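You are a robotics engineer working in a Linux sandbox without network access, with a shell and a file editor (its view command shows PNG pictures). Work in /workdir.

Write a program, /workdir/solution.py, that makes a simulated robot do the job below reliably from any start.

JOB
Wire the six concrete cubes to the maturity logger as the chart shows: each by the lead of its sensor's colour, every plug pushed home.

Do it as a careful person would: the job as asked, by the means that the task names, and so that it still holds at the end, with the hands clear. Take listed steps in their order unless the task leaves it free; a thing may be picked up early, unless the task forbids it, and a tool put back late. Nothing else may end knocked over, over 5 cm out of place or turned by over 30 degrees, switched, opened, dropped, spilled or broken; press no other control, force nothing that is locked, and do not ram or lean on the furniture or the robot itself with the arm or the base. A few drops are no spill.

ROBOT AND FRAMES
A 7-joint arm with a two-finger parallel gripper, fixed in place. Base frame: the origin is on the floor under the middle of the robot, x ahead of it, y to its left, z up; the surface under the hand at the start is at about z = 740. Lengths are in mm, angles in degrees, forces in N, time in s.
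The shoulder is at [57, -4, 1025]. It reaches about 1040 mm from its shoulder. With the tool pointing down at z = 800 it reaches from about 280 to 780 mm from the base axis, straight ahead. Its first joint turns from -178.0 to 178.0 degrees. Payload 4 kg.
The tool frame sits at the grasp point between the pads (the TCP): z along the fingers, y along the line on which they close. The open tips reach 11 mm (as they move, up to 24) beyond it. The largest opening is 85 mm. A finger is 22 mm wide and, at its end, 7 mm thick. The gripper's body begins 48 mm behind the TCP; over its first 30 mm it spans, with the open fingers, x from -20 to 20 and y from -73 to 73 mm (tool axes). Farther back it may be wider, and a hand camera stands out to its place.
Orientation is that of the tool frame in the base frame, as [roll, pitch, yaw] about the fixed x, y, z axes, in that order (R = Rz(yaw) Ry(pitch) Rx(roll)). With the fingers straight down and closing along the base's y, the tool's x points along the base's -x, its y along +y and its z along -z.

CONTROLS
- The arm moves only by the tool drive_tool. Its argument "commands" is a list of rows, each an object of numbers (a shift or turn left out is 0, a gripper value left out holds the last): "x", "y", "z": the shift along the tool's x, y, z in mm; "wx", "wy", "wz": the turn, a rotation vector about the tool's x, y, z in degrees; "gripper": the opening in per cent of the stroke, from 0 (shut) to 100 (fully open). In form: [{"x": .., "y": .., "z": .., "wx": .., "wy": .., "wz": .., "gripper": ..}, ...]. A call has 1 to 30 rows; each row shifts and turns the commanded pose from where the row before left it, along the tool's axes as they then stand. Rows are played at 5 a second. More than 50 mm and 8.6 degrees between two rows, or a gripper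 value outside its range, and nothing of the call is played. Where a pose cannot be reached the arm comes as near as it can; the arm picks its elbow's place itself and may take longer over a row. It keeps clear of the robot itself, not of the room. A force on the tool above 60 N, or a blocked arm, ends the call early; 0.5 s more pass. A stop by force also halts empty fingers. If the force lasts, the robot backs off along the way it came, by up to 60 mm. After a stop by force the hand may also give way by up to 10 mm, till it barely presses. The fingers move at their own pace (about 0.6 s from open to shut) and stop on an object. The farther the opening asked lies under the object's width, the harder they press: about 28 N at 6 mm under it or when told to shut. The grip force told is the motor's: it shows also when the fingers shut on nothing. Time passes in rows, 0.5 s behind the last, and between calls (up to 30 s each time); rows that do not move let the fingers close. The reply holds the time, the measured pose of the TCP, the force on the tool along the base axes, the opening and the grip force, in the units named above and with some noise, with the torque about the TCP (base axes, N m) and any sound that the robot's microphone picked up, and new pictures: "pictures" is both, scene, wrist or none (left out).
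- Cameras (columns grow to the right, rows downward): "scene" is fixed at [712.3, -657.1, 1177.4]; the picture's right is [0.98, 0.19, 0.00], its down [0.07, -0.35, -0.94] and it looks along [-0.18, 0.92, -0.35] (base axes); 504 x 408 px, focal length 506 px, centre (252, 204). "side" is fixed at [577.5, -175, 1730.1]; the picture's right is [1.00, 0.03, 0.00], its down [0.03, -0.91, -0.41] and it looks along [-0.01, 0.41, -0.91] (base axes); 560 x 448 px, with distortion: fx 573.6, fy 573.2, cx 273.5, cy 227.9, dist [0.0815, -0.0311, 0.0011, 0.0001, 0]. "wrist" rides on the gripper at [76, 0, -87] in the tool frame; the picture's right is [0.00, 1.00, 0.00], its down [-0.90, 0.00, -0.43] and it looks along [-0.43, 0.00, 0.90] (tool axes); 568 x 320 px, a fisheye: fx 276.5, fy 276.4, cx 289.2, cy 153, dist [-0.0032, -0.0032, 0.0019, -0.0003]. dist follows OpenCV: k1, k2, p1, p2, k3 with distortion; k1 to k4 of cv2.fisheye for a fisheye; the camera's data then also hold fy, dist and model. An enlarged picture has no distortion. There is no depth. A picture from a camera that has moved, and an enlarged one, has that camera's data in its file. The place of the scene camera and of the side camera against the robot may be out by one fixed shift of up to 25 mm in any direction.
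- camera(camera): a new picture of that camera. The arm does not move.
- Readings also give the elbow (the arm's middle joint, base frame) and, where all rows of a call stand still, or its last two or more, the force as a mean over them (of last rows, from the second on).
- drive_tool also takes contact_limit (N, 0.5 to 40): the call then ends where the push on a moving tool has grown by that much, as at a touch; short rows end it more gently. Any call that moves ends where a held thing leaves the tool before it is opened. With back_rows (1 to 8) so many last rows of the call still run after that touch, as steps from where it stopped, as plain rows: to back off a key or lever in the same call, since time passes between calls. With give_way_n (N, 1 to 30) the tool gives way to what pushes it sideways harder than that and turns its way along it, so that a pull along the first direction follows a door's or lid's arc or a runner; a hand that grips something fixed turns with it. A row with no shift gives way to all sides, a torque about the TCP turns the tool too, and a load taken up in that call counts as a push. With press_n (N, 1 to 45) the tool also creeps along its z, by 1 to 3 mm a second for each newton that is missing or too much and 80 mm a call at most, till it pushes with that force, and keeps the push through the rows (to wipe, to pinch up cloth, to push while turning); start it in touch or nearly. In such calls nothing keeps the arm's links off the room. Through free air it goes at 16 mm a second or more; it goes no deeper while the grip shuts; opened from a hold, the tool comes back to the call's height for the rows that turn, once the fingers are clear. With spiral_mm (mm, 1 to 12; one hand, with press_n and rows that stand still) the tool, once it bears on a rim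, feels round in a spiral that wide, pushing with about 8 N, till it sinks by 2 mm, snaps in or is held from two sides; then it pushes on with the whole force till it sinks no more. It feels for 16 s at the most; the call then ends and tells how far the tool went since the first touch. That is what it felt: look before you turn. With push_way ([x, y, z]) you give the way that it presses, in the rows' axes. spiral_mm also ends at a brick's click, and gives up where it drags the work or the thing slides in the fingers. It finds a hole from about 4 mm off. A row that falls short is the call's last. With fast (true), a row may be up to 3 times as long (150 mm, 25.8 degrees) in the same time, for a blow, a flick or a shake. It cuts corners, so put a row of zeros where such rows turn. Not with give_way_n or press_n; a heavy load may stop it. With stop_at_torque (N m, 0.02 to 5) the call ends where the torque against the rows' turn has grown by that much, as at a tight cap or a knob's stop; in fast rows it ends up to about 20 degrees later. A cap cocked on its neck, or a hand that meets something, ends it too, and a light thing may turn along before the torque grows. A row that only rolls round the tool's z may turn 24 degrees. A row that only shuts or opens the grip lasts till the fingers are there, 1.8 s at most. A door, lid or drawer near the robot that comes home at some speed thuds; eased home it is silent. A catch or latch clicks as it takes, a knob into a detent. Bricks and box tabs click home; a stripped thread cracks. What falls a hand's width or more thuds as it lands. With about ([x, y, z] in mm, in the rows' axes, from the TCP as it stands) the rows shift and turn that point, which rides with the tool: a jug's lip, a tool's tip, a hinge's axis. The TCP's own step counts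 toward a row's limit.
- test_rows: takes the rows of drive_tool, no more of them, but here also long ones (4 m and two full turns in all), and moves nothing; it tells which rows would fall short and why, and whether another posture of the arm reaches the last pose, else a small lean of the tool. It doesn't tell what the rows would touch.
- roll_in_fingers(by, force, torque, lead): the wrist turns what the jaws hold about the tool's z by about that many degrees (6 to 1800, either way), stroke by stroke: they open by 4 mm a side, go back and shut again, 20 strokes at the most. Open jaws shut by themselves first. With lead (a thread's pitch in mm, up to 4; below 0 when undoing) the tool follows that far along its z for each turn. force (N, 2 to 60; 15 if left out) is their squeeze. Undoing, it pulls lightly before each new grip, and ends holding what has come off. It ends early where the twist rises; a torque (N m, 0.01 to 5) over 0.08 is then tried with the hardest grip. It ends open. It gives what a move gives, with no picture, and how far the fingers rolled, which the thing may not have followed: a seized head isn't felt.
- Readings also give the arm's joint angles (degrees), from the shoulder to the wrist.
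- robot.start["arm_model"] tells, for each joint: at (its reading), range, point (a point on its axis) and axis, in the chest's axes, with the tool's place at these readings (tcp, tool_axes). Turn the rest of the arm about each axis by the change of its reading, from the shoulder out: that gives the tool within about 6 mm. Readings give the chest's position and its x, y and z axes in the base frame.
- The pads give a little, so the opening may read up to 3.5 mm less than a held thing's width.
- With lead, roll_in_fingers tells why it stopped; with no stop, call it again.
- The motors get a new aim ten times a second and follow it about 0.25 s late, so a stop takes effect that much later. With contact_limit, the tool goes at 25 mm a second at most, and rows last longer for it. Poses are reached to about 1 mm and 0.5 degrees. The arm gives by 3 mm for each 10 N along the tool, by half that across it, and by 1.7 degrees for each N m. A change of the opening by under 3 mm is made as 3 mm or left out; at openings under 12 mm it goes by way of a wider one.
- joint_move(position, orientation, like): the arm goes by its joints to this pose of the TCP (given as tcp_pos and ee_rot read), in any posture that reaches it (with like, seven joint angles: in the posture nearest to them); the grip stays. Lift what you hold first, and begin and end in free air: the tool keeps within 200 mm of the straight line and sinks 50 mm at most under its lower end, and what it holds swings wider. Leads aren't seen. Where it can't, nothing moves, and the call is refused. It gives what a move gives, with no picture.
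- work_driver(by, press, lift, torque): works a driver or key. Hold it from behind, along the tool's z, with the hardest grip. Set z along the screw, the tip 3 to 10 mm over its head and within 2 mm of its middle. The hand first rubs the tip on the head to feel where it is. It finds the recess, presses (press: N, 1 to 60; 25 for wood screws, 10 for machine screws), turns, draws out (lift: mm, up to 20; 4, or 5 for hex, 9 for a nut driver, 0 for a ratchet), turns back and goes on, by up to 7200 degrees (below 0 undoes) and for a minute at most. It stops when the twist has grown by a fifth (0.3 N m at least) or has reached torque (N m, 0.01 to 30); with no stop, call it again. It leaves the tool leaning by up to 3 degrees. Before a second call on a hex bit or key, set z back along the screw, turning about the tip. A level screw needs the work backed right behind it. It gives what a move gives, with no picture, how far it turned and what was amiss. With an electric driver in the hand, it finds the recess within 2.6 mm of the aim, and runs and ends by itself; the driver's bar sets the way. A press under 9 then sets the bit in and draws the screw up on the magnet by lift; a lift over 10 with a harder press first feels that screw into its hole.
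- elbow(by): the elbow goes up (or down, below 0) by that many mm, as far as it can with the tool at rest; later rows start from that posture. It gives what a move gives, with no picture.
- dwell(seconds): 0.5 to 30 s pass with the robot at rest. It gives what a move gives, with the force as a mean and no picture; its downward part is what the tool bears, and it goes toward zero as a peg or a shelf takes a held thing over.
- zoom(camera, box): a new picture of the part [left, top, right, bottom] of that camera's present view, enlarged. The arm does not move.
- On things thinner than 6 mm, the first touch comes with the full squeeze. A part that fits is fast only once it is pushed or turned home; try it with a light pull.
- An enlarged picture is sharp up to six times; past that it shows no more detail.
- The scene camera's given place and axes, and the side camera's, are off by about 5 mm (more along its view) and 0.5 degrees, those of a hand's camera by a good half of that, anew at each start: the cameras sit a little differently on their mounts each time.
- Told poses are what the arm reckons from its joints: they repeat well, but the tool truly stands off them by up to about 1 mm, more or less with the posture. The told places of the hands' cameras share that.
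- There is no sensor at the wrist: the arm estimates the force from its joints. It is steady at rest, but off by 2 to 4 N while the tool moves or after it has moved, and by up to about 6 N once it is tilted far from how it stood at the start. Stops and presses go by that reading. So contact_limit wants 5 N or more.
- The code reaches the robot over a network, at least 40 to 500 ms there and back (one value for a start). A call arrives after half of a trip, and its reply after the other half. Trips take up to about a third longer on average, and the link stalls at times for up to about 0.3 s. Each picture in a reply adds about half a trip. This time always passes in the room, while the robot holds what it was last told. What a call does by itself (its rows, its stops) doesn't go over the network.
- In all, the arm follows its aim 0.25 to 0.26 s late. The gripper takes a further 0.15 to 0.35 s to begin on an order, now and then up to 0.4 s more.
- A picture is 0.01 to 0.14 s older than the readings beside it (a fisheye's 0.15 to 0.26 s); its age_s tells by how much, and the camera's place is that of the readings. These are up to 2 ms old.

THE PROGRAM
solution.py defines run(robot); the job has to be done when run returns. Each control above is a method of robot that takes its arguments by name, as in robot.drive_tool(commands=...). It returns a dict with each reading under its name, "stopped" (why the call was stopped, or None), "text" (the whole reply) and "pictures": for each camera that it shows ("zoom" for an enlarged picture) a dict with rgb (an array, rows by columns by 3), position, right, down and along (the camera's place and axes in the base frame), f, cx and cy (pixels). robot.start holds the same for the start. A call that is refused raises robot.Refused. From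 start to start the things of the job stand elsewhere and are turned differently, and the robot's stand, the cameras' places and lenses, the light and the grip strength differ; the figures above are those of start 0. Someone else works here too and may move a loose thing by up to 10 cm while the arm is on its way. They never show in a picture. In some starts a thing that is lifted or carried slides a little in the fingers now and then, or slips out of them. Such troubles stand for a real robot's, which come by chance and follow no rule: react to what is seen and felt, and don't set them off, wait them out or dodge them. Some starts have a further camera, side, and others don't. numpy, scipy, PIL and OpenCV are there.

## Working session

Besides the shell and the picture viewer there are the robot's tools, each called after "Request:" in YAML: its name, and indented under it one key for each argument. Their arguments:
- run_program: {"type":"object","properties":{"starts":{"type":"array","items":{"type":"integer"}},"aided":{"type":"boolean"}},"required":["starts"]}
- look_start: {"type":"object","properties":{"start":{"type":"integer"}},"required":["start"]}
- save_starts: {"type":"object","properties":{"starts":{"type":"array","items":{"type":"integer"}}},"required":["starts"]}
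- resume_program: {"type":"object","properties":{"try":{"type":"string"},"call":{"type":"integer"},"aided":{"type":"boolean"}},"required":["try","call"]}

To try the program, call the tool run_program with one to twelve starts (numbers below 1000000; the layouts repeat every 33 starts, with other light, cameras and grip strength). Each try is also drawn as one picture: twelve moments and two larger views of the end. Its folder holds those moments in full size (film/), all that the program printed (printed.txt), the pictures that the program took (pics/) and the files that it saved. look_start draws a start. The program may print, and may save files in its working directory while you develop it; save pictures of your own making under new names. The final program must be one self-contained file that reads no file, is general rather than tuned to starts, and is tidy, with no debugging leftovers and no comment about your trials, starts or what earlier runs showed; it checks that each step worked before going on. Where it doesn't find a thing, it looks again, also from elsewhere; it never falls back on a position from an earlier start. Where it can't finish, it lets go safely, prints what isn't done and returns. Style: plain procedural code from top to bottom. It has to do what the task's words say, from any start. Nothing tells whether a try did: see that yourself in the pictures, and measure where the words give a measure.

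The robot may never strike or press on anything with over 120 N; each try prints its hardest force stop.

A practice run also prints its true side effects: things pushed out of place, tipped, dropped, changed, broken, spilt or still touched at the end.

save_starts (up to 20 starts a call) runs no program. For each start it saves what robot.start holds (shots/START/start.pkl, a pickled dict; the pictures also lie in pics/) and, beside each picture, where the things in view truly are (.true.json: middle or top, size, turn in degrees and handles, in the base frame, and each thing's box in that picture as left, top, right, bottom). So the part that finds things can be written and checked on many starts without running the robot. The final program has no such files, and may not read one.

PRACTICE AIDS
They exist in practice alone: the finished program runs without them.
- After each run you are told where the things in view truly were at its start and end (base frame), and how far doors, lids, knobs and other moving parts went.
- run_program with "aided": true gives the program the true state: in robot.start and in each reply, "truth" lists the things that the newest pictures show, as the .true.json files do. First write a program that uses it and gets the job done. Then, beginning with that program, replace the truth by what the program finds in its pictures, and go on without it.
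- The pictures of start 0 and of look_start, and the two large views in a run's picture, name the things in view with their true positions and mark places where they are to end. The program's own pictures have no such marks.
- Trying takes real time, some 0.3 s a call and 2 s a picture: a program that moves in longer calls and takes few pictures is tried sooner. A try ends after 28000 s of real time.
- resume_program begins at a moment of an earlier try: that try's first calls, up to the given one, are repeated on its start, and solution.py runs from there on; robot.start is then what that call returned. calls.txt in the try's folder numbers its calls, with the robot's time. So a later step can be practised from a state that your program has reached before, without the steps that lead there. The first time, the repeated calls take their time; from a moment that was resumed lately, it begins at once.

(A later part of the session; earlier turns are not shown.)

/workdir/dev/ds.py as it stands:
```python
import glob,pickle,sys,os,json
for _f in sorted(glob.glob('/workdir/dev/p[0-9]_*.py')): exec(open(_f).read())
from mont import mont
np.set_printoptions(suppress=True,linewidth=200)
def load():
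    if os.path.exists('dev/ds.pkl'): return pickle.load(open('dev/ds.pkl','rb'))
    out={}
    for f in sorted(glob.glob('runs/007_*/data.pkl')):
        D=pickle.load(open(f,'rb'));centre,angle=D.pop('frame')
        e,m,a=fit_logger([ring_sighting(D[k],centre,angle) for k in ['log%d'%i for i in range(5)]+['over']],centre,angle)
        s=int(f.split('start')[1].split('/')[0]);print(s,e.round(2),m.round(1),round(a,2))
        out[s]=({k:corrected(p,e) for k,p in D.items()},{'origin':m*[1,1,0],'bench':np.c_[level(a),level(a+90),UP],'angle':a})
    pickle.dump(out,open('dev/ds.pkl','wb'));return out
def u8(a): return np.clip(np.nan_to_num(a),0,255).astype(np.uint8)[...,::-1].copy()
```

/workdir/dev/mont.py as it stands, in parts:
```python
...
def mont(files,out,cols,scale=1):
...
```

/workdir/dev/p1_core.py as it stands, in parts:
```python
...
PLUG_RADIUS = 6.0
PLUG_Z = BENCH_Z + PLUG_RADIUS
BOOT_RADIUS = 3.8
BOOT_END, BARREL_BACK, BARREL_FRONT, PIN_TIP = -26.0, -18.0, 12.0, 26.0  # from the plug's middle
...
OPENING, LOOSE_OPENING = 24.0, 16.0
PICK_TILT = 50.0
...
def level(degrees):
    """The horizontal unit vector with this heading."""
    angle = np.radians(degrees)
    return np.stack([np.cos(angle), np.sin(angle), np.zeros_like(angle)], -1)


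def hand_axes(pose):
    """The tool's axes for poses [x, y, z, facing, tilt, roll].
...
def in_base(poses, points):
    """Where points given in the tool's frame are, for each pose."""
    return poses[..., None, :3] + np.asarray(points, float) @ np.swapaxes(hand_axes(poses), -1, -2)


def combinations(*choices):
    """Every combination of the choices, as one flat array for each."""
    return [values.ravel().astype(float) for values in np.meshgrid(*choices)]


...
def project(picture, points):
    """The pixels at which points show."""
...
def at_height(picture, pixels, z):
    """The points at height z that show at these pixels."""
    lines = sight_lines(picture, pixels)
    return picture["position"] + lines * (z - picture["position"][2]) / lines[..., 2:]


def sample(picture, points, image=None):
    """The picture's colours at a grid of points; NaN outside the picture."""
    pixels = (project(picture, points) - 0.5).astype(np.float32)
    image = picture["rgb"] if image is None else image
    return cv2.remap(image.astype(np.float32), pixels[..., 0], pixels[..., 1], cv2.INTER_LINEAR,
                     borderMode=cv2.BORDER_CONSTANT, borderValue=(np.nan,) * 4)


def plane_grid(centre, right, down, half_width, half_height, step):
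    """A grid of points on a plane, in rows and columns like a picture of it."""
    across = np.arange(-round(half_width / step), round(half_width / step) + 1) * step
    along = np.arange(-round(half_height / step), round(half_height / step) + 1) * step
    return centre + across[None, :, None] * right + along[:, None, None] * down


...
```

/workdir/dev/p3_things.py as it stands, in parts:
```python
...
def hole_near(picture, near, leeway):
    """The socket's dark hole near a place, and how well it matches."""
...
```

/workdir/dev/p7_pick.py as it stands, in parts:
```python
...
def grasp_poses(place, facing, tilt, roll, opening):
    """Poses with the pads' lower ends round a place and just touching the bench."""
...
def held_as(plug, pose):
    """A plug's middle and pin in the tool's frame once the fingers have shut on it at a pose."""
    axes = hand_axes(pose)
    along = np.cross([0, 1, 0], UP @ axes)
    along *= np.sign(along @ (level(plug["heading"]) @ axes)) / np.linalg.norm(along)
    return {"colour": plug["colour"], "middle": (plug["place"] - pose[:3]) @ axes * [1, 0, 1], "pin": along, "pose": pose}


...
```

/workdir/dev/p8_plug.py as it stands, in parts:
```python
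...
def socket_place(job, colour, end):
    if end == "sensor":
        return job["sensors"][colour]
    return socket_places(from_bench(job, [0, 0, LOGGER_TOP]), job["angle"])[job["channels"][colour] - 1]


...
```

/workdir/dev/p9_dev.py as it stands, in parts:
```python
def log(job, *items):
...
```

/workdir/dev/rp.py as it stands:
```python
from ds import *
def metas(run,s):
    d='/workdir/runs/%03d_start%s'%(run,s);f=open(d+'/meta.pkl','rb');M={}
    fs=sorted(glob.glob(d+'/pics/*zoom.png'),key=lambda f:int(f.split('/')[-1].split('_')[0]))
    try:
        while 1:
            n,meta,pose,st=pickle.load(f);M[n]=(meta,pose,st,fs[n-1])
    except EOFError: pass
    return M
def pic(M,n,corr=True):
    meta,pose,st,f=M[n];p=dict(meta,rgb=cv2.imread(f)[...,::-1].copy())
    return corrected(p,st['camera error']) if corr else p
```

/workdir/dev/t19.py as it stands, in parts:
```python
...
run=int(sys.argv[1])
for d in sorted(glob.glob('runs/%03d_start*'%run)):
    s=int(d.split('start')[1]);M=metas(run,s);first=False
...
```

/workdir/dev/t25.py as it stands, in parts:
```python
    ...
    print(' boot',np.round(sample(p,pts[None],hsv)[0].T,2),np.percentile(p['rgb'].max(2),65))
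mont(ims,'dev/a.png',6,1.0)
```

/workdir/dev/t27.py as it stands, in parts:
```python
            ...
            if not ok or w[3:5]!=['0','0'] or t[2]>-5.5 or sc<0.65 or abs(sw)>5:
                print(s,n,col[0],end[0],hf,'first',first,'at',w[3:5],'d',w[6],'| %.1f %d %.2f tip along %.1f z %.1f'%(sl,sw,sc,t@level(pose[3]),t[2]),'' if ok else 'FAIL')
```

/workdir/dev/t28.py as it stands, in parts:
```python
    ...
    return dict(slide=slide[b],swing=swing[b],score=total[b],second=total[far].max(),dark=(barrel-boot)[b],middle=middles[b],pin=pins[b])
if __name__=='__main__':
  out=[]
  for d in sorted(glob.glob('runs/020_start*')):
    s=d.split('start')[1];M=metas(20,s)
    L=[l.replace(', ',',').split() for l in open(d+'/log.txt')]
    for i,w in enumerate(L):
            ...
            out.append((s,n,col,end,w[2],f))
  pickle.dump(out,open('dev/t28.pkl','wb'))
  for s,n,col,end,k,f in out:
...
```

```bash
cd /workdir; cat > dev/t29.py <<'E'
from rp import *
def nominal(col):
    g=grasp_poses(np.array([-9,0,PLUG_Z]),0,PICK_TILT,0,OPENING);g[2]+=2.0
    return held_as({'colour':col,'place':np.array([0,0,PLUG_Z]),'heading':0.0},g)
def strip(picture,pose,held,marks=(),txt=''):
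    n=np.cross([0,1,0],held['pin'])
    g=plane_grid(held['middle']-3*held['pin']+4*n,np.array([0,1.,0]),-held['pin'],11,48,0.25)
    W=g@hand_axes(pose).T+pose[:3]
    im=u8(255*(np.nan_to_num(sample(picture,W))/255)**0.75)
    px=project(picture,W)
    for m in marks:
        q=project(picture,in_base(pose,[m])[0]);r,c=np.unravel_index(np.linalg.norm(px-q,axis=2).argmin(),px.shape[:2]);cv2.circle(im,(int(c),int(r)),2,(0,0,255),-1)
    for k,t in enumerate(txt.split()): cv2.putText(im,t,(1,12+12*k),0,0.4,(255,0,255),1)
    return im
def marks_of(f):
    n=np.cross([0,1,0],f['pin'])
    return [f['middle']+PIN_TIP*f['pin'],f['middle']+(BARREL_FRONT-.3)*f['pin']+6*n,f['middle']+(BARREL_BACK+.9)*f['pin']+3.8*n]
if __name__=='__main__':
    out=pickle.load(open('dev/t28.pkl','rb'));ims=[];Ms={}
    for s,n,col,end,k,f in out:
        if f['score']<0.62 or f['score']-f['second']<0.2 or abs(f['slide'])>7 or abs(f['swing'])>7:
            M=Ms.setdefault(s,None) or metas(20,s);Ms[s]=M
            ims.append(strip(pic(M,n),M[n][1],nominal(col),marks_of(f),'%s#%d %.1f %d %.2f'%(s,n,f['slide'],f['swing'],f['score'])))
    print(len(ims));mont(ims,'dev/a.png',19)
E
python3 dev/t29.py
```

```text
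58
```

View /workdir/dev/a.png

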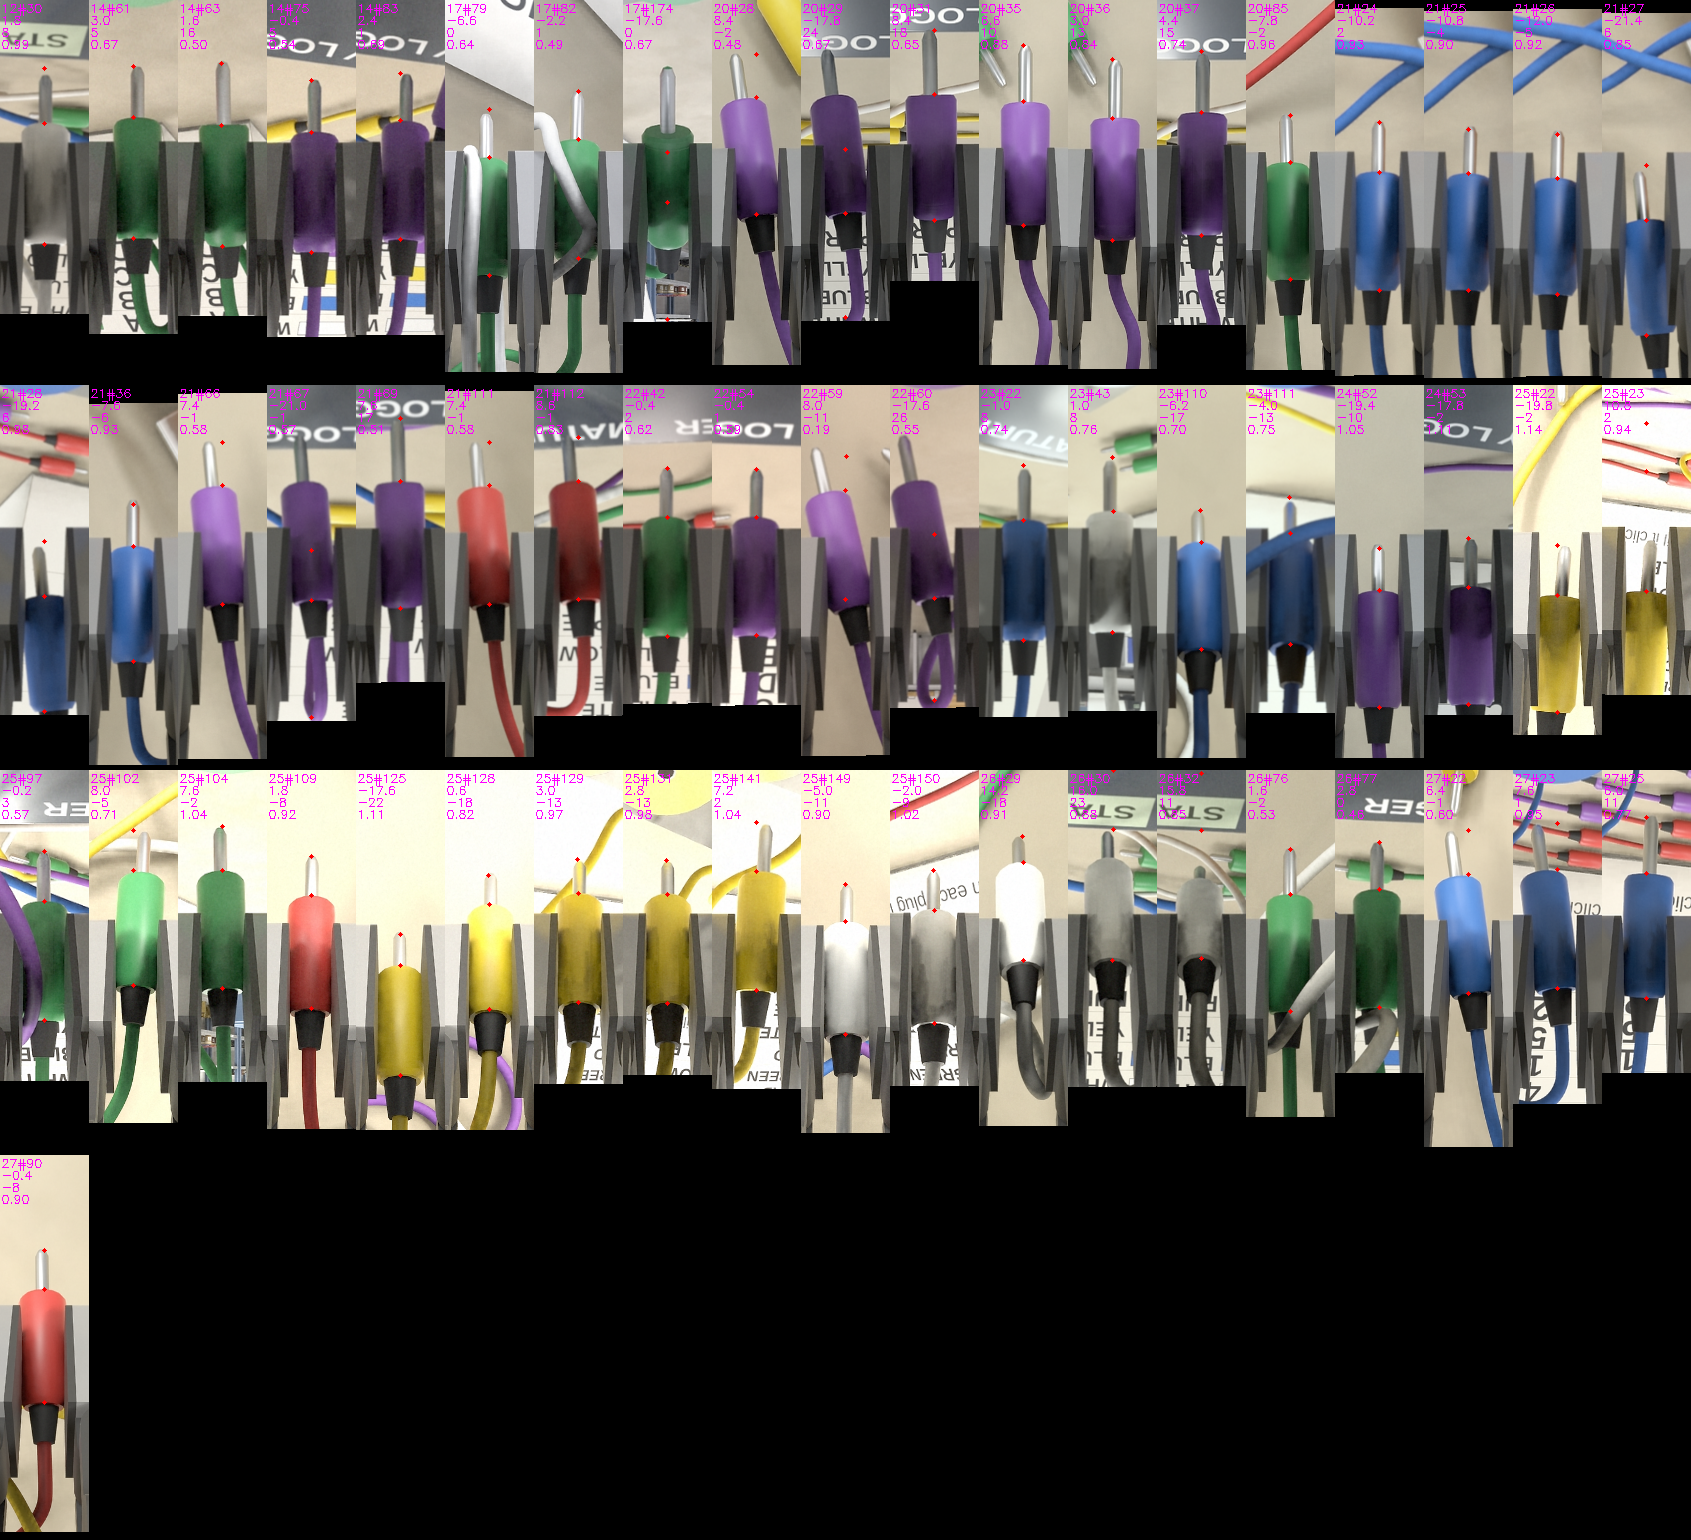

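```bash
cd /workdir; cat > dev/t30.py <<'E'
from t29 import *
import glob,re
def plug_fit(picture,pose,held,lo=-24,hi=16,capw=0.7,cap_at=PIN_TIP,sw=24):
    slide, swing = combinations(np.arange(lo, hi+.1, 0.2), np.arange(-sw, sw+.1))
    pins = Rotation.from_euler("y", swing[:, None], degrees=True).apply(held["pin"])
    middles = held["middle"] - 9 * held["pin"] + (9 + slide[:, None]) * pins
    colours = cv2.GaussianBlur(np.log(picture["rgb"] + np.float32(20)), (0, 0), 1.2)
    edges = np.sqrt(np.linalg.norm(np.gradient(colours, axis=0), axis=2))
    around = np.radians(np.arange(-50, 51, 10))[:, None]
    arcs = np.sin(around) * [0, 1, 0] + np.cos(around) * np.cross([0, 1, 0], pins)[:, None]
    caps = np.sin(around) * [0, 1, 0] + np.cos(around) * pins[:, None]
    def at(along, offsets):
        rims = (middles + along * pins)[:, None] + offsets
        return np.nan_to_num(sample(picture, rims @ hand_axes(pose).T + pose[:3], edges)).mean(1)
    rims = (at(BARREL_FRONT - 0.3, PLUG_RADIUS*arcs) - at(BARREL_FRONT - 2.5, PLUG_RADIUS*arcs) / 2
             + at(BARREL_BACK + 0.9, BOOT_RADIUS*arcs) - at(BARREL_BACK + 4, PLUG_RADIUS*arcs) / 2)
    cap = at(cap_at-1.5, 1.5*caps)
    total = rims+capw*cap
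    b = np.argmax(total - 0.002 * np.abs(slide) - 0.003 * np.abs(swing))
    far=np.abs(slide-slide[b])>4
    f=dict(slide=slide[b],swing=swing[b],score=total[b],rims=rims[b],second=total[far].max(),middle=middles[b],pin=pins[b])
    return f
def events(run):
  for d in sorted(glob.glob('runs/%03d_start*'%run)):
    s=d.split('start')[1];M=metas(run,s)
    L=[l.replace(', ',',').split() for l in open(d+'/log.txt')]
    for i,w in enumerate(L):
        if w[2]=='==': col,end=w[3:5]
        if w[2] in('grip','hole'):
            pokes=[]
            for x in L[i+1:]:
                if x[2]!='poke':break
                pokes.append((int(x[3]),int(x[4]),float(x[6])))
            ok=any(x[2]=='push' and x[5]!='0' for x in L[i:i+len(pokes)+14])
            yield s,M,int(w[1][1:]),col,end,w[2],pokes,ok
if __name__=='__main__':
    # where is the cap's edge, given the rims
    E=[e for e in events(20) if e[5]=='grip'][::3]
    out=[]
    for s,M,n,col,end,k,pokes,ok in E:
        p=pic(M,n);pose=M[n][1];h=nominal(col)
        f=plug_fit(p,pose,h,capw=0)
        if f['score']<0.7 or abs(f['slide'])>4 or abs(f['swing'])>4: continue
        h2=dict(h,middle=f['middle'],pin=f['pin'])
        cs=np.arange(24.5,27.6,.25);v=[plug_fit(p,pose,h2,0,0,1,c,0)['score']-f['score'] for c in cs]
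        out.append((f['swing'],cs[np.argmax(v)],max(v)))
    out=np.array(out);print(out.T.round(2));print(np.median(out,0))
E
time python3 dev/t30.py
```

```text
Traceback (most recent call last):
  File "/workdir/dev/t30.py", line 45, in <module>
    cs=np.arange(24.5,27.6,.25);v=[plug_fit(p,pose,h2,0,0,1,c,0)['score']-f['score'] for c in cs]
                                   ~~~~~~~~^^^^^^^^^^^^^^^^^^^^^
  File "/workdir/dev/t30.py", line 21, in plug_fit
    f=dict(slide=slide[b],swing=swing[b],score=total[b],rims=rims[b],second=total[far].max(),middle=middles[b],pin=pins[b])
                                                                            ~~~~~~~~~~~~~~^^
ValueError: zero-size array to reduction operation maximum which has no identity

real	0m0.822s
user	0m0.943s
sys	0m0.056s
```

```bash
cd /workdir; sed -i 's/total\[far\].max()/total[far].max(initial=0)/' dev/t30.py; time python3 dev/t30.py
```

```text
[[-1.   -1.    0.   -3.    0.   -1.    0.   -3.    0.   -3.   -2.   -2.   -2.   -4.   -1.   -2.   -2.   -4.    0.   -1.   -2.    0.   -4.    0.   -3.   -1.   -2.   -2.   -1.   -1.   -2.   -2.
   0.    0.   -2.   -1.   -1.   -1.   -2.   -1.   -2.  ]
 [25.5  25.75 26.   25.   26.   26.25 25.5  26.5  25.25 26.   25.75 25.25 26.   27.   25.5  25.   26.   26.25 25.25 26.5  26.   25.75 26.25 25.25 26.25 26.   25.75 25.5  25.5  26.5  26.   26.
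  25.   25.   26.   25.5  25.5  25.5  25.   26.   26.  ]
 [ 0.1   0.27  0.25  0.09  0.19  0.24  0.21  0.21  0.24  0.3   0.21  0.15  0.23  0.13  0.17  0.13  0.22  0.18  0.19  0.25  0.21  0.25  0.21  0.17  0.26  0.17  0.25  0.15  0.19  0.17  0.26  0.27
   0.18  0.18  0.19  0.3   0.18  0.26  0.13  0.23  0.22]]
[-1.         25.75        0.20575589]
real	0m9.761s
user	0m9.303s
sys	0m0.693s
```

```bash
cd /workdir; cat > dev/t31.py <<'E'
from t30 import *
rows=[];last=None
for s,M,n,col,end,k,pokes,ok in events(20):
    p=pic(M,n);pose=M[n][1];h=nominal(col)
    if k=='grip':
        g=[plug_fit(p,pose,h,capw=w,cap_at=25.75) for w in (0,1)];continue
    if abs(g[1]['slide'])>6 or not pokes: continue
    f=[plug_fit(p,pose,h,g[1]['slide']-8,g[1]['slide']+8,capw=w,cap_at=25.75) for w in (0,1)]
    first=pokes[0][2]>5.8
    txt=''
    if not first:
        _,tp,st,_=M[n+1];tpic=pic(M,n+1)
        t=plug_fit(tpic,tp,h,f[1]['slide']-6,f[1]['slide']+4,capw=1,cap_at=25.75)
        hole=socket_place(st,col,end);seen,m=hole_near(p,hole,4 if end=='logger' else 15)
        ax=level(np.array([tp[3],tp[3]+90]))
        ball=in_base(tp,[t['middle']+(PIN_TIP-1.5)*t['pin']])[0]
        c=at_height(tpic,project(tpic,ball),seen[2]+1.5)
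        used=in_base(tp,[st['held']['middle']+PIN_TIP*st['held']['pin']])[0]
        hov=in_base(tp,[f[1]['middle']+PIN_TIP*f[1]['pin']])[0]
        txt='| touch fit %.1f %d %.2f z %.1f; need by touch %s by fit %s hover %s; pokes %s'%(t['slide'],t['swing'],t['score'],ball[2]-1.5-seen[2],(ax@(seen-c)).round(1),(ax@(seen-ball)).round(1),(ax@(seen-hov)).round(1),[(a,b,round(d,1)) for a,b,d in (pokes if len(pokes)<4 else pokes[:1]+pokes[-2:])])
    rows.append((first,col=='white',g[0]['swing'],g[1]['swing'],f[0]['swing'],f[1]['swing'],f[1]['slide']-g[1]['slide'],g[1]['score'],f[1]['score']))
    if not first or abs(f[1]['swing']+1)>3: print(s,n,col[0],end[0],'bench %.1f %d/%d hole %.1f %d/%d %.2f'%(g[1]['slide'],g[0]['swing'],g[1]['swing'],f[1]['slide'],f[0]['swing'],f[1]['swing'],f[1]['score']),txt,'' if ok else 'FAIL')
R=np.array(rows,float)
for w in (0,1):
    m=(R[:,0]==1)&(R[:,1]==w);print('white',w,m.sum(),R[m,2:].mean(0).round(2),R[m,2:].std(0).round(2),R[m,2:].min(0).round(2))
E
time python3 dev/t31.py
```

```text
12 17 b l bench 1.0 -1/-1 hole 3.8 6/9 1.38 | touch fit 3.6 6 1.58 z -1.5; need by touch [-4.   0.1] by fit [0.4 0.1] hover [-1.6  0.1]; pokes [(0, 0, 1.8), (2, 0, 8.4)] 
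12 24 b s bench -0.4 0/0 hole 1.8 5/3 1.23  
12 30 w l bench -0.8 2/-1 hole 1.6 8/4 1.34  
12 36 w s bench 0.4 -1/-1 hole 1.6 5/5 1.08  
12 42 p l bench -2.4 0/0 hole -0.2 4/3 1.37  
12 48 p s bench -0.8 0/0 hole 1.6 4/3 1.37  
12 54 y l bench -2.2 0/1 hole -0.2 3/4 1.54  
12 60 y s bench -1.0 0/-1 hole 0.6 6/6 1.42 | touch fit 0.8 5 1.29 z -0.8; need by touch [-4.9  0.4] by fit [-3.1  0.4] hover [-3.9  0.4]; pokes [(0, 0, 0.7), (2, 0, 0.8), (-2, 0, 10.0)] 
12 71 g l bench 0.6 -2/0 hole 2.4 2/3 1.48  
12 83 r l bench 0.2 -2/-1 hole 2.4 5/6 1.47  
14 17 b l bench -0.6 -1/0 hole 0.6 2/5 1.38  
14 61 g s bench -1.4 -2/-2 hole 3.0 5/5 1.23 | touch fit 3.2 5 1.26 z -0.8; need by touch [-4.3  0.4] by fit [-2.7  0.4] hover [-2.8  0.4]; pokes [(0, 0, 0.9), (1, -2, 3.1), (-1, 2, 4.0)] FAIL
14 63 g s bench -1.4 -2/-2 hole 1.8 16/19 1.21 | touch fit 1.8 17 1.24 z -1.0; need by touch [-6.7  0.2] by fit [-1.8  0.1] hover [-3.2  0.1]; pokes [(0, 0, 0.9), (0, 4, 2.8), (0, -4, 2.7)] FAIL
14 68 g s bench -4.8 -3/-2 hole -2.2 5/2 1.32 | touch fit -2.2 2 1.35 z -2.1; need by touch [-4.7  0.2] by fit [ 3. -0.] hover [ 3.1 -0. ]; pokes [(0, 0, 2.8), (2, 0, 6.3)] 
14 75 p l bench -1.8 -3/-2 hole -0.4 5/7 1.20 | touch fit 0.2 22 1.28 z 0.9; need by touch [-9.9 -0.6] by fit [-11.7  -0.5] hover [-3.3 -0.5]; pokes [(0, 0, 1.1), (1, -2, 5.2), (-1, 2, 6.0)] FAIL
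16 17 w l bench -2.8 0/0 hole -1.6 -1/1 1.50 | touch fit -1.8 1 1.51 z -0.7; need by touch [-2.1 -0.8] by fit [-0.4 -0.8] hover [-0.5 -0.8]; pokes [(0, 0, 0.8), (2, 0, 9.4)] 
16 42 p l bench -2.8 -3/-2 hole -1.6 -1/1 1.43 | touch fit -1.8 0 1.62 z -0.2; need by touch [-0. -1.] by fit [ 0.3 -1. ] hover [-0.2 -1. ]; pokes [(0, 0, 0.7), (2, 0, 8.2)] 
16 49 p s bench 0.2 0/0 hole 1.2 -1/1 1.33 | touch fit 1.2 0 1.52 z -0.4; need by touch [-0.2 -0.5] by fit [ 0.8 -0.5] hover [ 0.1 -0.5]; pokes [(0, 0, 0.7), (2, 0, 8.0)] 
16 68 y l bench -0.0 -1/0 hole 1.0 -1/1 1.52 | touch fit 0.8 0 1.68 z -0.3; need by touch [0.2 0.2] by fit [0.9 0.1] hover [0.2 0.1]; pokes [(0, 0, 0.5), (2, 0, 9.0)] 
17 29 p l bench -3.0 -1/0 hole -1.0 4/6 1.50  
17 55 w l bench 1.4 1/1 hole 3.0 2/4 1.46  
17 119 y l bench -0.4 -1/-1 hole 1.4 5/5 1.57  
17 174 g s bench -0.6 -3/-2 hole 1.0 24/18 1.23  FAIL
20 37 p l bench 3.0 13/13 hole 4.6 15/19 1.51 | touch fit 4.2 14 1.68 z -0.9; need by touch [-4.1 -0.2] by fit [ 0.3 -0.3] hover [-3.1 -0.3]; pokes [(0, 0, 1.1), (2, 0, 10.8)] 
20 44 p s bench -0.4 -1/-1 hole 0.4 -5/-5 1.39 | touch fit 0.6 -4 1.32 z 0.1; need by touch [ 2.5 -0.9] by fit [ 2.4 -0.9] hover [ 3.1 -0.9]; pokes [(0, 0, 0.0), (2, 0, 7.5)] 
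20 94 y l bench -0.6 0/-1 hole 1.6 2/10 1.65  
21 43 w l bench -0.8 1/-1 hole 2.0 3/8 1.44  
21 49 w s bench -1.4 -1/1 hole 1.4 4/8 1.22  
21 55 g l bench -0.4 0/1 hole 2.2 1/4 1.51  
21 67 p l bench 5.8 -1/-22 hole 8.4 0/0 1.22 | touch fit 8.6 2 1.12 z -0.8; need by touch [-2.1  0.6] by fit [-0.7  0.6] hover [0.8 0.6]; pokes [(0, 0, 0.9), (1, -2, 2.1), (-1, 2, 2.7)] FAIL
21 69 p l bench 5.8 -1/-22 hole 8.0 17/24 1.34 | touch fit 7.4 21 1.14 z 0.0; need by touch [-14.9  -0.6] by fit [-14.9  -0.6] hover [-17.7  -0.6]; pokes [(0, 0, 3.8), (2, 0, 5.0), (-2, 0, 6.9)] FAIL
21 112 r l bench 5.8 -1/-22 hole 8.6 -1/-2 1.39 | touch fit 8.6 1 1.23 z -0.6; need by touch [-2.4 -0.2] by fit [-1.4 -0.2] hover [ 0.9 -0.2]; pokes [(0, 0, 0.8), (2, 0, 0.8), (-2, 0, 8.4)] 
22 24 w s bench -0.2 1/1 hole 1.2 6/7 1.25  
22 42 g l bench -2.2 -1/-1 hole -0.4 2/3 1.37  
22 60 p s bench 4.2 0/-24 hole 7.2 0/-24 0.71 | touch fit 6.4 -21 0.99 z 3.9; need by touch [26.9 -3. ] by fit [17.1 -2.9] hover [20.  -2.9]; pokes [(0, 0, -8.7), (-1, -2, -1.5), (1, -2, 7.6)] FAIL
22 77 y l bench -0.6 -1/-1 hole 1.2 2/3 1.47  
23 22 b l bench -3.0 -1/-1 hole -1.2 8/5 1.29  
23 37 w l bench 0.4 1/1 hole 1.8 4/3 1.42  
23 43 w s bench -0.8 -1/0 hole 0.8 8/5 1.11  
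23 55 p s bench 4.8 1/1 hole 6.2 5/4 1.34 | touch fit 6.0 5 1.23 z -0.9; need by touch [-6.8 -0.6] by fit [-4.9 -0.5] hover [-4.3 -0.5]; pokes [(0, 0, 1.5), (2, 0, 1.3), (-2, 0, 10.4)] 
23 68 g s bench -1.2 -2/-3 hole 1.2 4/4 1.39  
23 86 y l bench -0.6 -1/1 hole 0.8 2/3 1.53  
24 29 b l bench -1.0 -1/-1 hole 1.0 3/21 1.49  
24 35 b s bench -1.2 -2/-2 hole 0.4 2/7 1.48  
25 76 p l bench -0.4 -1/0 hole 2.0 2/3 1.51  
25 110 r l bench 1.8 -8/-8 hole 4.2 -4/-5 1.61  
25 129 y s bench 0.6 -18/-18 hole 3.0 -13/-13 1.28 | touch fit 3.2 -13 1.30 z -4.9; need by touch [-6.7 -0.4] by fit [ 0.2 -0.3] hover [ 0.2 -0.3]; pokes [(0, 0, 4.5), (1, -2, 4.7), (-1, 2, 4.6)] FAIL
25 131 y s bench 0.6 -18/-18 hole 2.8 -13/-13 1.33 | touch fit 2.8 -13 1.30 z -4.8; need by touch [-6.1  0.3] by fit [0.5 0.5] hover [0.5 0.5]; pokes [(0, 0, 4.5), (2, 0, 4.3), (-2, 0, 9.3)] FAIL
25 141 y s bench 4.8 -3/-3 hole 7.2 2/2 1.11 | touch fit 7.6 2 1.22 z -1.4; need by touch [-4.5  0.1] by fit [-1.6  0.2] hover [-1.7  0.1]; pokes [(0, 0, 1.2), (2, 0, 1.3), (-2, 0, 9.6)] 
26 17 b l bench 2.4 -2/-2 hole 4.4 2/2 1.22 | touch fit 4.4 3 1.25 z -0.8; need by touch [-3.2 -0.7] by fit [-1.4 -0.7] hover [-0.8 -0.7]; pokes [(0, 0, 1.0), (2, 0, 1.1), (-2, 0, 9.1)] 
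26 95 r s bench -1.2 -4/-3 hole 0.6 -2/-2 1.35 | touch fit 0.6 0 1.58 z -1.5; need by touch [-3.   0.2] by fit [0.3 0.2] hover [1.6 0.2]; pokes [(0, 0, 1.3), (2, 0, 7.7)] 
26 126 y s bench -1.4 -1/-1 hole -0.4 1/1 1.31 | touch fit -0.6 1 1.48 z -1.1; need by touch [-2.6 -0.5] by fit [-0.  -0.5] hover [-0.1 -0.5]; pokes [(0, 0, 1.6), (1, 2, 0.7), (-1, -2, 9.1)] 
27 23 b s bench 4.4 -1/-23 hole 7.6 1/-2 1.38 | touch fit 7.6 4 1.41 z -0.1; need by touch [-2.9  0.3] by fit [-2.7  0.4] hover [1.7 0.4]; pokes [(0, 0, 0.6), (1, -2, 1.8), (-1, 2, 2.5)] 
27 25 b s bench 4.4 -1/-23 hole 6.0 11/11 1.40  
27 43 w l bench 0.8 -6/-5 hole 2.2 -5/-4 1.40 | touch fit 2.2 -4 1.48 z -0.9; need by touch [ 0.9 -0.5] by fit [ 2.8 -0.5] hover [ 2.9 -0.5]; pokes [(0, 0, 1.0), (2, 0, 8.3)] 
27 50 w s bench -1.4 -2/0 hole 1.2 0/3 1.40  
27 62 p s bench -0.8 -1/-1 hole 0.8 3/4 1.43  
27 74 y s bench -0.6 -2/-2 hole 0.6 -1/-1 1.46 | touch fit 0.2 0 1.60 z -1.5; need by touch [-2.9 -0.2] by fit [ 0.3 -0.3] hover [ 1.  -0.3]; pokes [(0, 0, 2.0), (2, 0, 8.5)] 
27 91 r s bench -0.4 -8/-8 hole 0.4 -5/-4 1.30 | touch fit 1.0 1 1.27 z -1.3; need by touch [-2.9  0.6] by fit [-0.1  0.6] hover [3.  0.6]; pokes [(0, 0, 0.6), (2, 0, 7.2)] FAIL
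white 0 90 [-1.68 -1.7   1.22  2.23  1.73  1.08  1.44] [1.45 2.72 3.19 3.39 0.59 0.1  0.12] [ -8.   -23.    -4.    -5.     0.4    0.85   1.12]
white 1 21 [-1.24 -1.1   2.19  2.48  1.94  1.22  1.3 ] [2.64 2.64 3.69 2.91 0.78 0.1  0.11] [-11.   -12.    -9.    -2.     1.     0.98   1.08]
real	0m36.241s
user	0m31.200s
sys	0m5.114s
```

```bash
cd /workdir; cat > dev/t32.py <<'E'
from t30 import *
import collections
T=collections.defaultdict(list)
for run in (20,):
  for s,M,n,col,end,k,pokes,ok in events(run):
    p=pic(M,n);pose=M[n][1];h=nominal(col)
    if k=='grip': g=plug_fit(p,pose,h,capw=0);continue
    if abs(g['slide'])>6 or not pokes or abs(g['swing'])>7: continue
    f=plug_fit(p,pose,h,g['slide']-8,g['slide']+8,capw=0)
    st=M[n+1][2];used=st['held'];tip=lambda h:h['middle']+PIN_TIP*h['pin']
    d=(tip(f)-tip(used))@np.cross([0,1,0],h['pin'])
    r='.%d'%pokes[0][2] if pokes[0][2]>5.8 else ('+' if len(pokes)==2 else '-' if len(pokes)==3 else '?')
    T[round(d*2)/2].append(r)
for k in sorted(T): print(k,' '.join(sorted(T[k])))
E
time python3 dev/t32.py
```

```text
-4.0 +
-2.5 +
-2.0 .7
-1.5 + .9
-1.0 + + + + .10 .13 .9
-0.5 + + .10 .10 .10 .10 .10 .10 .12 .7 .8 .8 .8 .8 .8 .9 .9 .9 .9 .9 .9 .9
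0.0 + .10 .10 .10 .10 .10 .10 .11 .11 .11 .11 .12 .8 .8 .8 .8 .8 .8 .8 .9 .9 .9 .9 .9 ?
0.5 .10 .10 .10 .10 .10 .11 .12 .7 .8 .8 .8 .8 .8 .9 .9 .9 .9 .9 .9 .9 .9 .9 .9 .9 .9 .9 ?
1.0 .10 .10 .10 .10 .10 .10 .11 .8 .8 .9 .9 .9
1.5 - .10 .10 .10 .10 .11 .8 .8 .8 .9 .9 .9 .9 .9 ?
2.0 - .12 .8 .9
2.5 .10 .10 .10 .8 .8
3.0 .10 .10 .12 ?
3.5 - .12 ?
4.0 .10
4.5 -
real	0m19.575s
user	0m17.286s
sys	0m2.607s
```

```bash
cd /workdir; cat > dev/t33.py <<'E'
from t30 import *
rows=[]
for d in sorted(glob.glob('runs/020_start*')):
    s=d.split('start')[1];M=metas(20,s)
    L=[l.replace(', ',',').split() for l in open(d+'/log.txt')]
    for i,w in enumerate(L):
        if w[2]=='==': col,end=w[3:5]
        if w[2]=='poke' and float(w[6])>5.8:
            n=int(w[1][1:])+1;_,pose,st,_=M[n]
            f=plug_fit(pic(M,n),pose,st['held'],-12,4,capw=0,sw=30)
            hole=socket_place(st,col,end);t=in_base(pose,[f['middle']+PIN_TIP*f['pin']])[0]-hole
            ok=any(x[5]!='0' for x in [x for x in L[i:i+40] if x[2]=='push'][:2])
            if not ok or t[2]>-5.5 or f['score']<0.65 or abs(f['swing'])>7:
                print(s,n,col[0],end[0],'at',w[3:5],'d',w[6],'| %.1f %d %.2f tip along %.1f z %.1f'%(f['slide'],f['swing'],f['score'],t@level(pose[3]),t[2]),'' if ok else 'FAIL')
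E
time python3 dev/t33.py
```

```text
14 77 p l at ['-1', '2'] d 5.95 | -1.4 27 0.91 tip along 15.2 z -0.9 FAIL
17 175 g s at ['0', '0'] d 10.08 | -3.4 -2 0.58 tip along -0.8 z -6.6 FAIL
21 29 b s at ['0', '0'] d 14.04 | -1.8 -14 0.76 tip along -6.8 z -11.3 FAIL
21 71 p l at ['-2', '0'] d 6.86 | -1.6 16 0.62 tip along 8.7 z -4.0 FAIL
22 62 p s at ['1', '-2'] d 7.58 | -11.4 0 0.45 tip along 3.9 z 4.0 FAIL
23 38 w l at ['0', '0'] d 8.75 | 0.6 10 0.84 tip along 5.7 z -8.8 
23 113 b s at ['-2', '0'] d 8.27 | -0.4 -2 0.69 tip along -3.3 z -7.8 FAIL
24 18 w l at ['0', '0'] d 8.59 | 0.8 10 0.91 tip along 5.9 z -8.7 
24 54 p l at ['0', '0'] d 16.22 | -0.2 -3 0.41 tip along -2.3 z -15.9 FAIL
24 63 p l at ['0', '0'] d 12.96 | -0.0 -2 0.63 tip along -1.4 z -12.7 
25 24 y s at ['0', '0'] d 15.56 | 0.6 12 0.60 tip along 8.0 z -15.3 FAIL
25 133 y s at ['-2', '0'] d 9.26 | -0.2 -1 1.04 tip along -4.6 z -8.9 FAIL
26 34 w l at ['4', '0'] d 8.01 | 2.6 -26 0.51 tip along -12.6 z -6.5 FAIL
27 45 w l at ['2', '0'] d 8.30 | 0.4 11 0.89 tip along 6.2 z -8.1 
real	0m8.384s
user	0m7.348s
sys	0m1.147s
```

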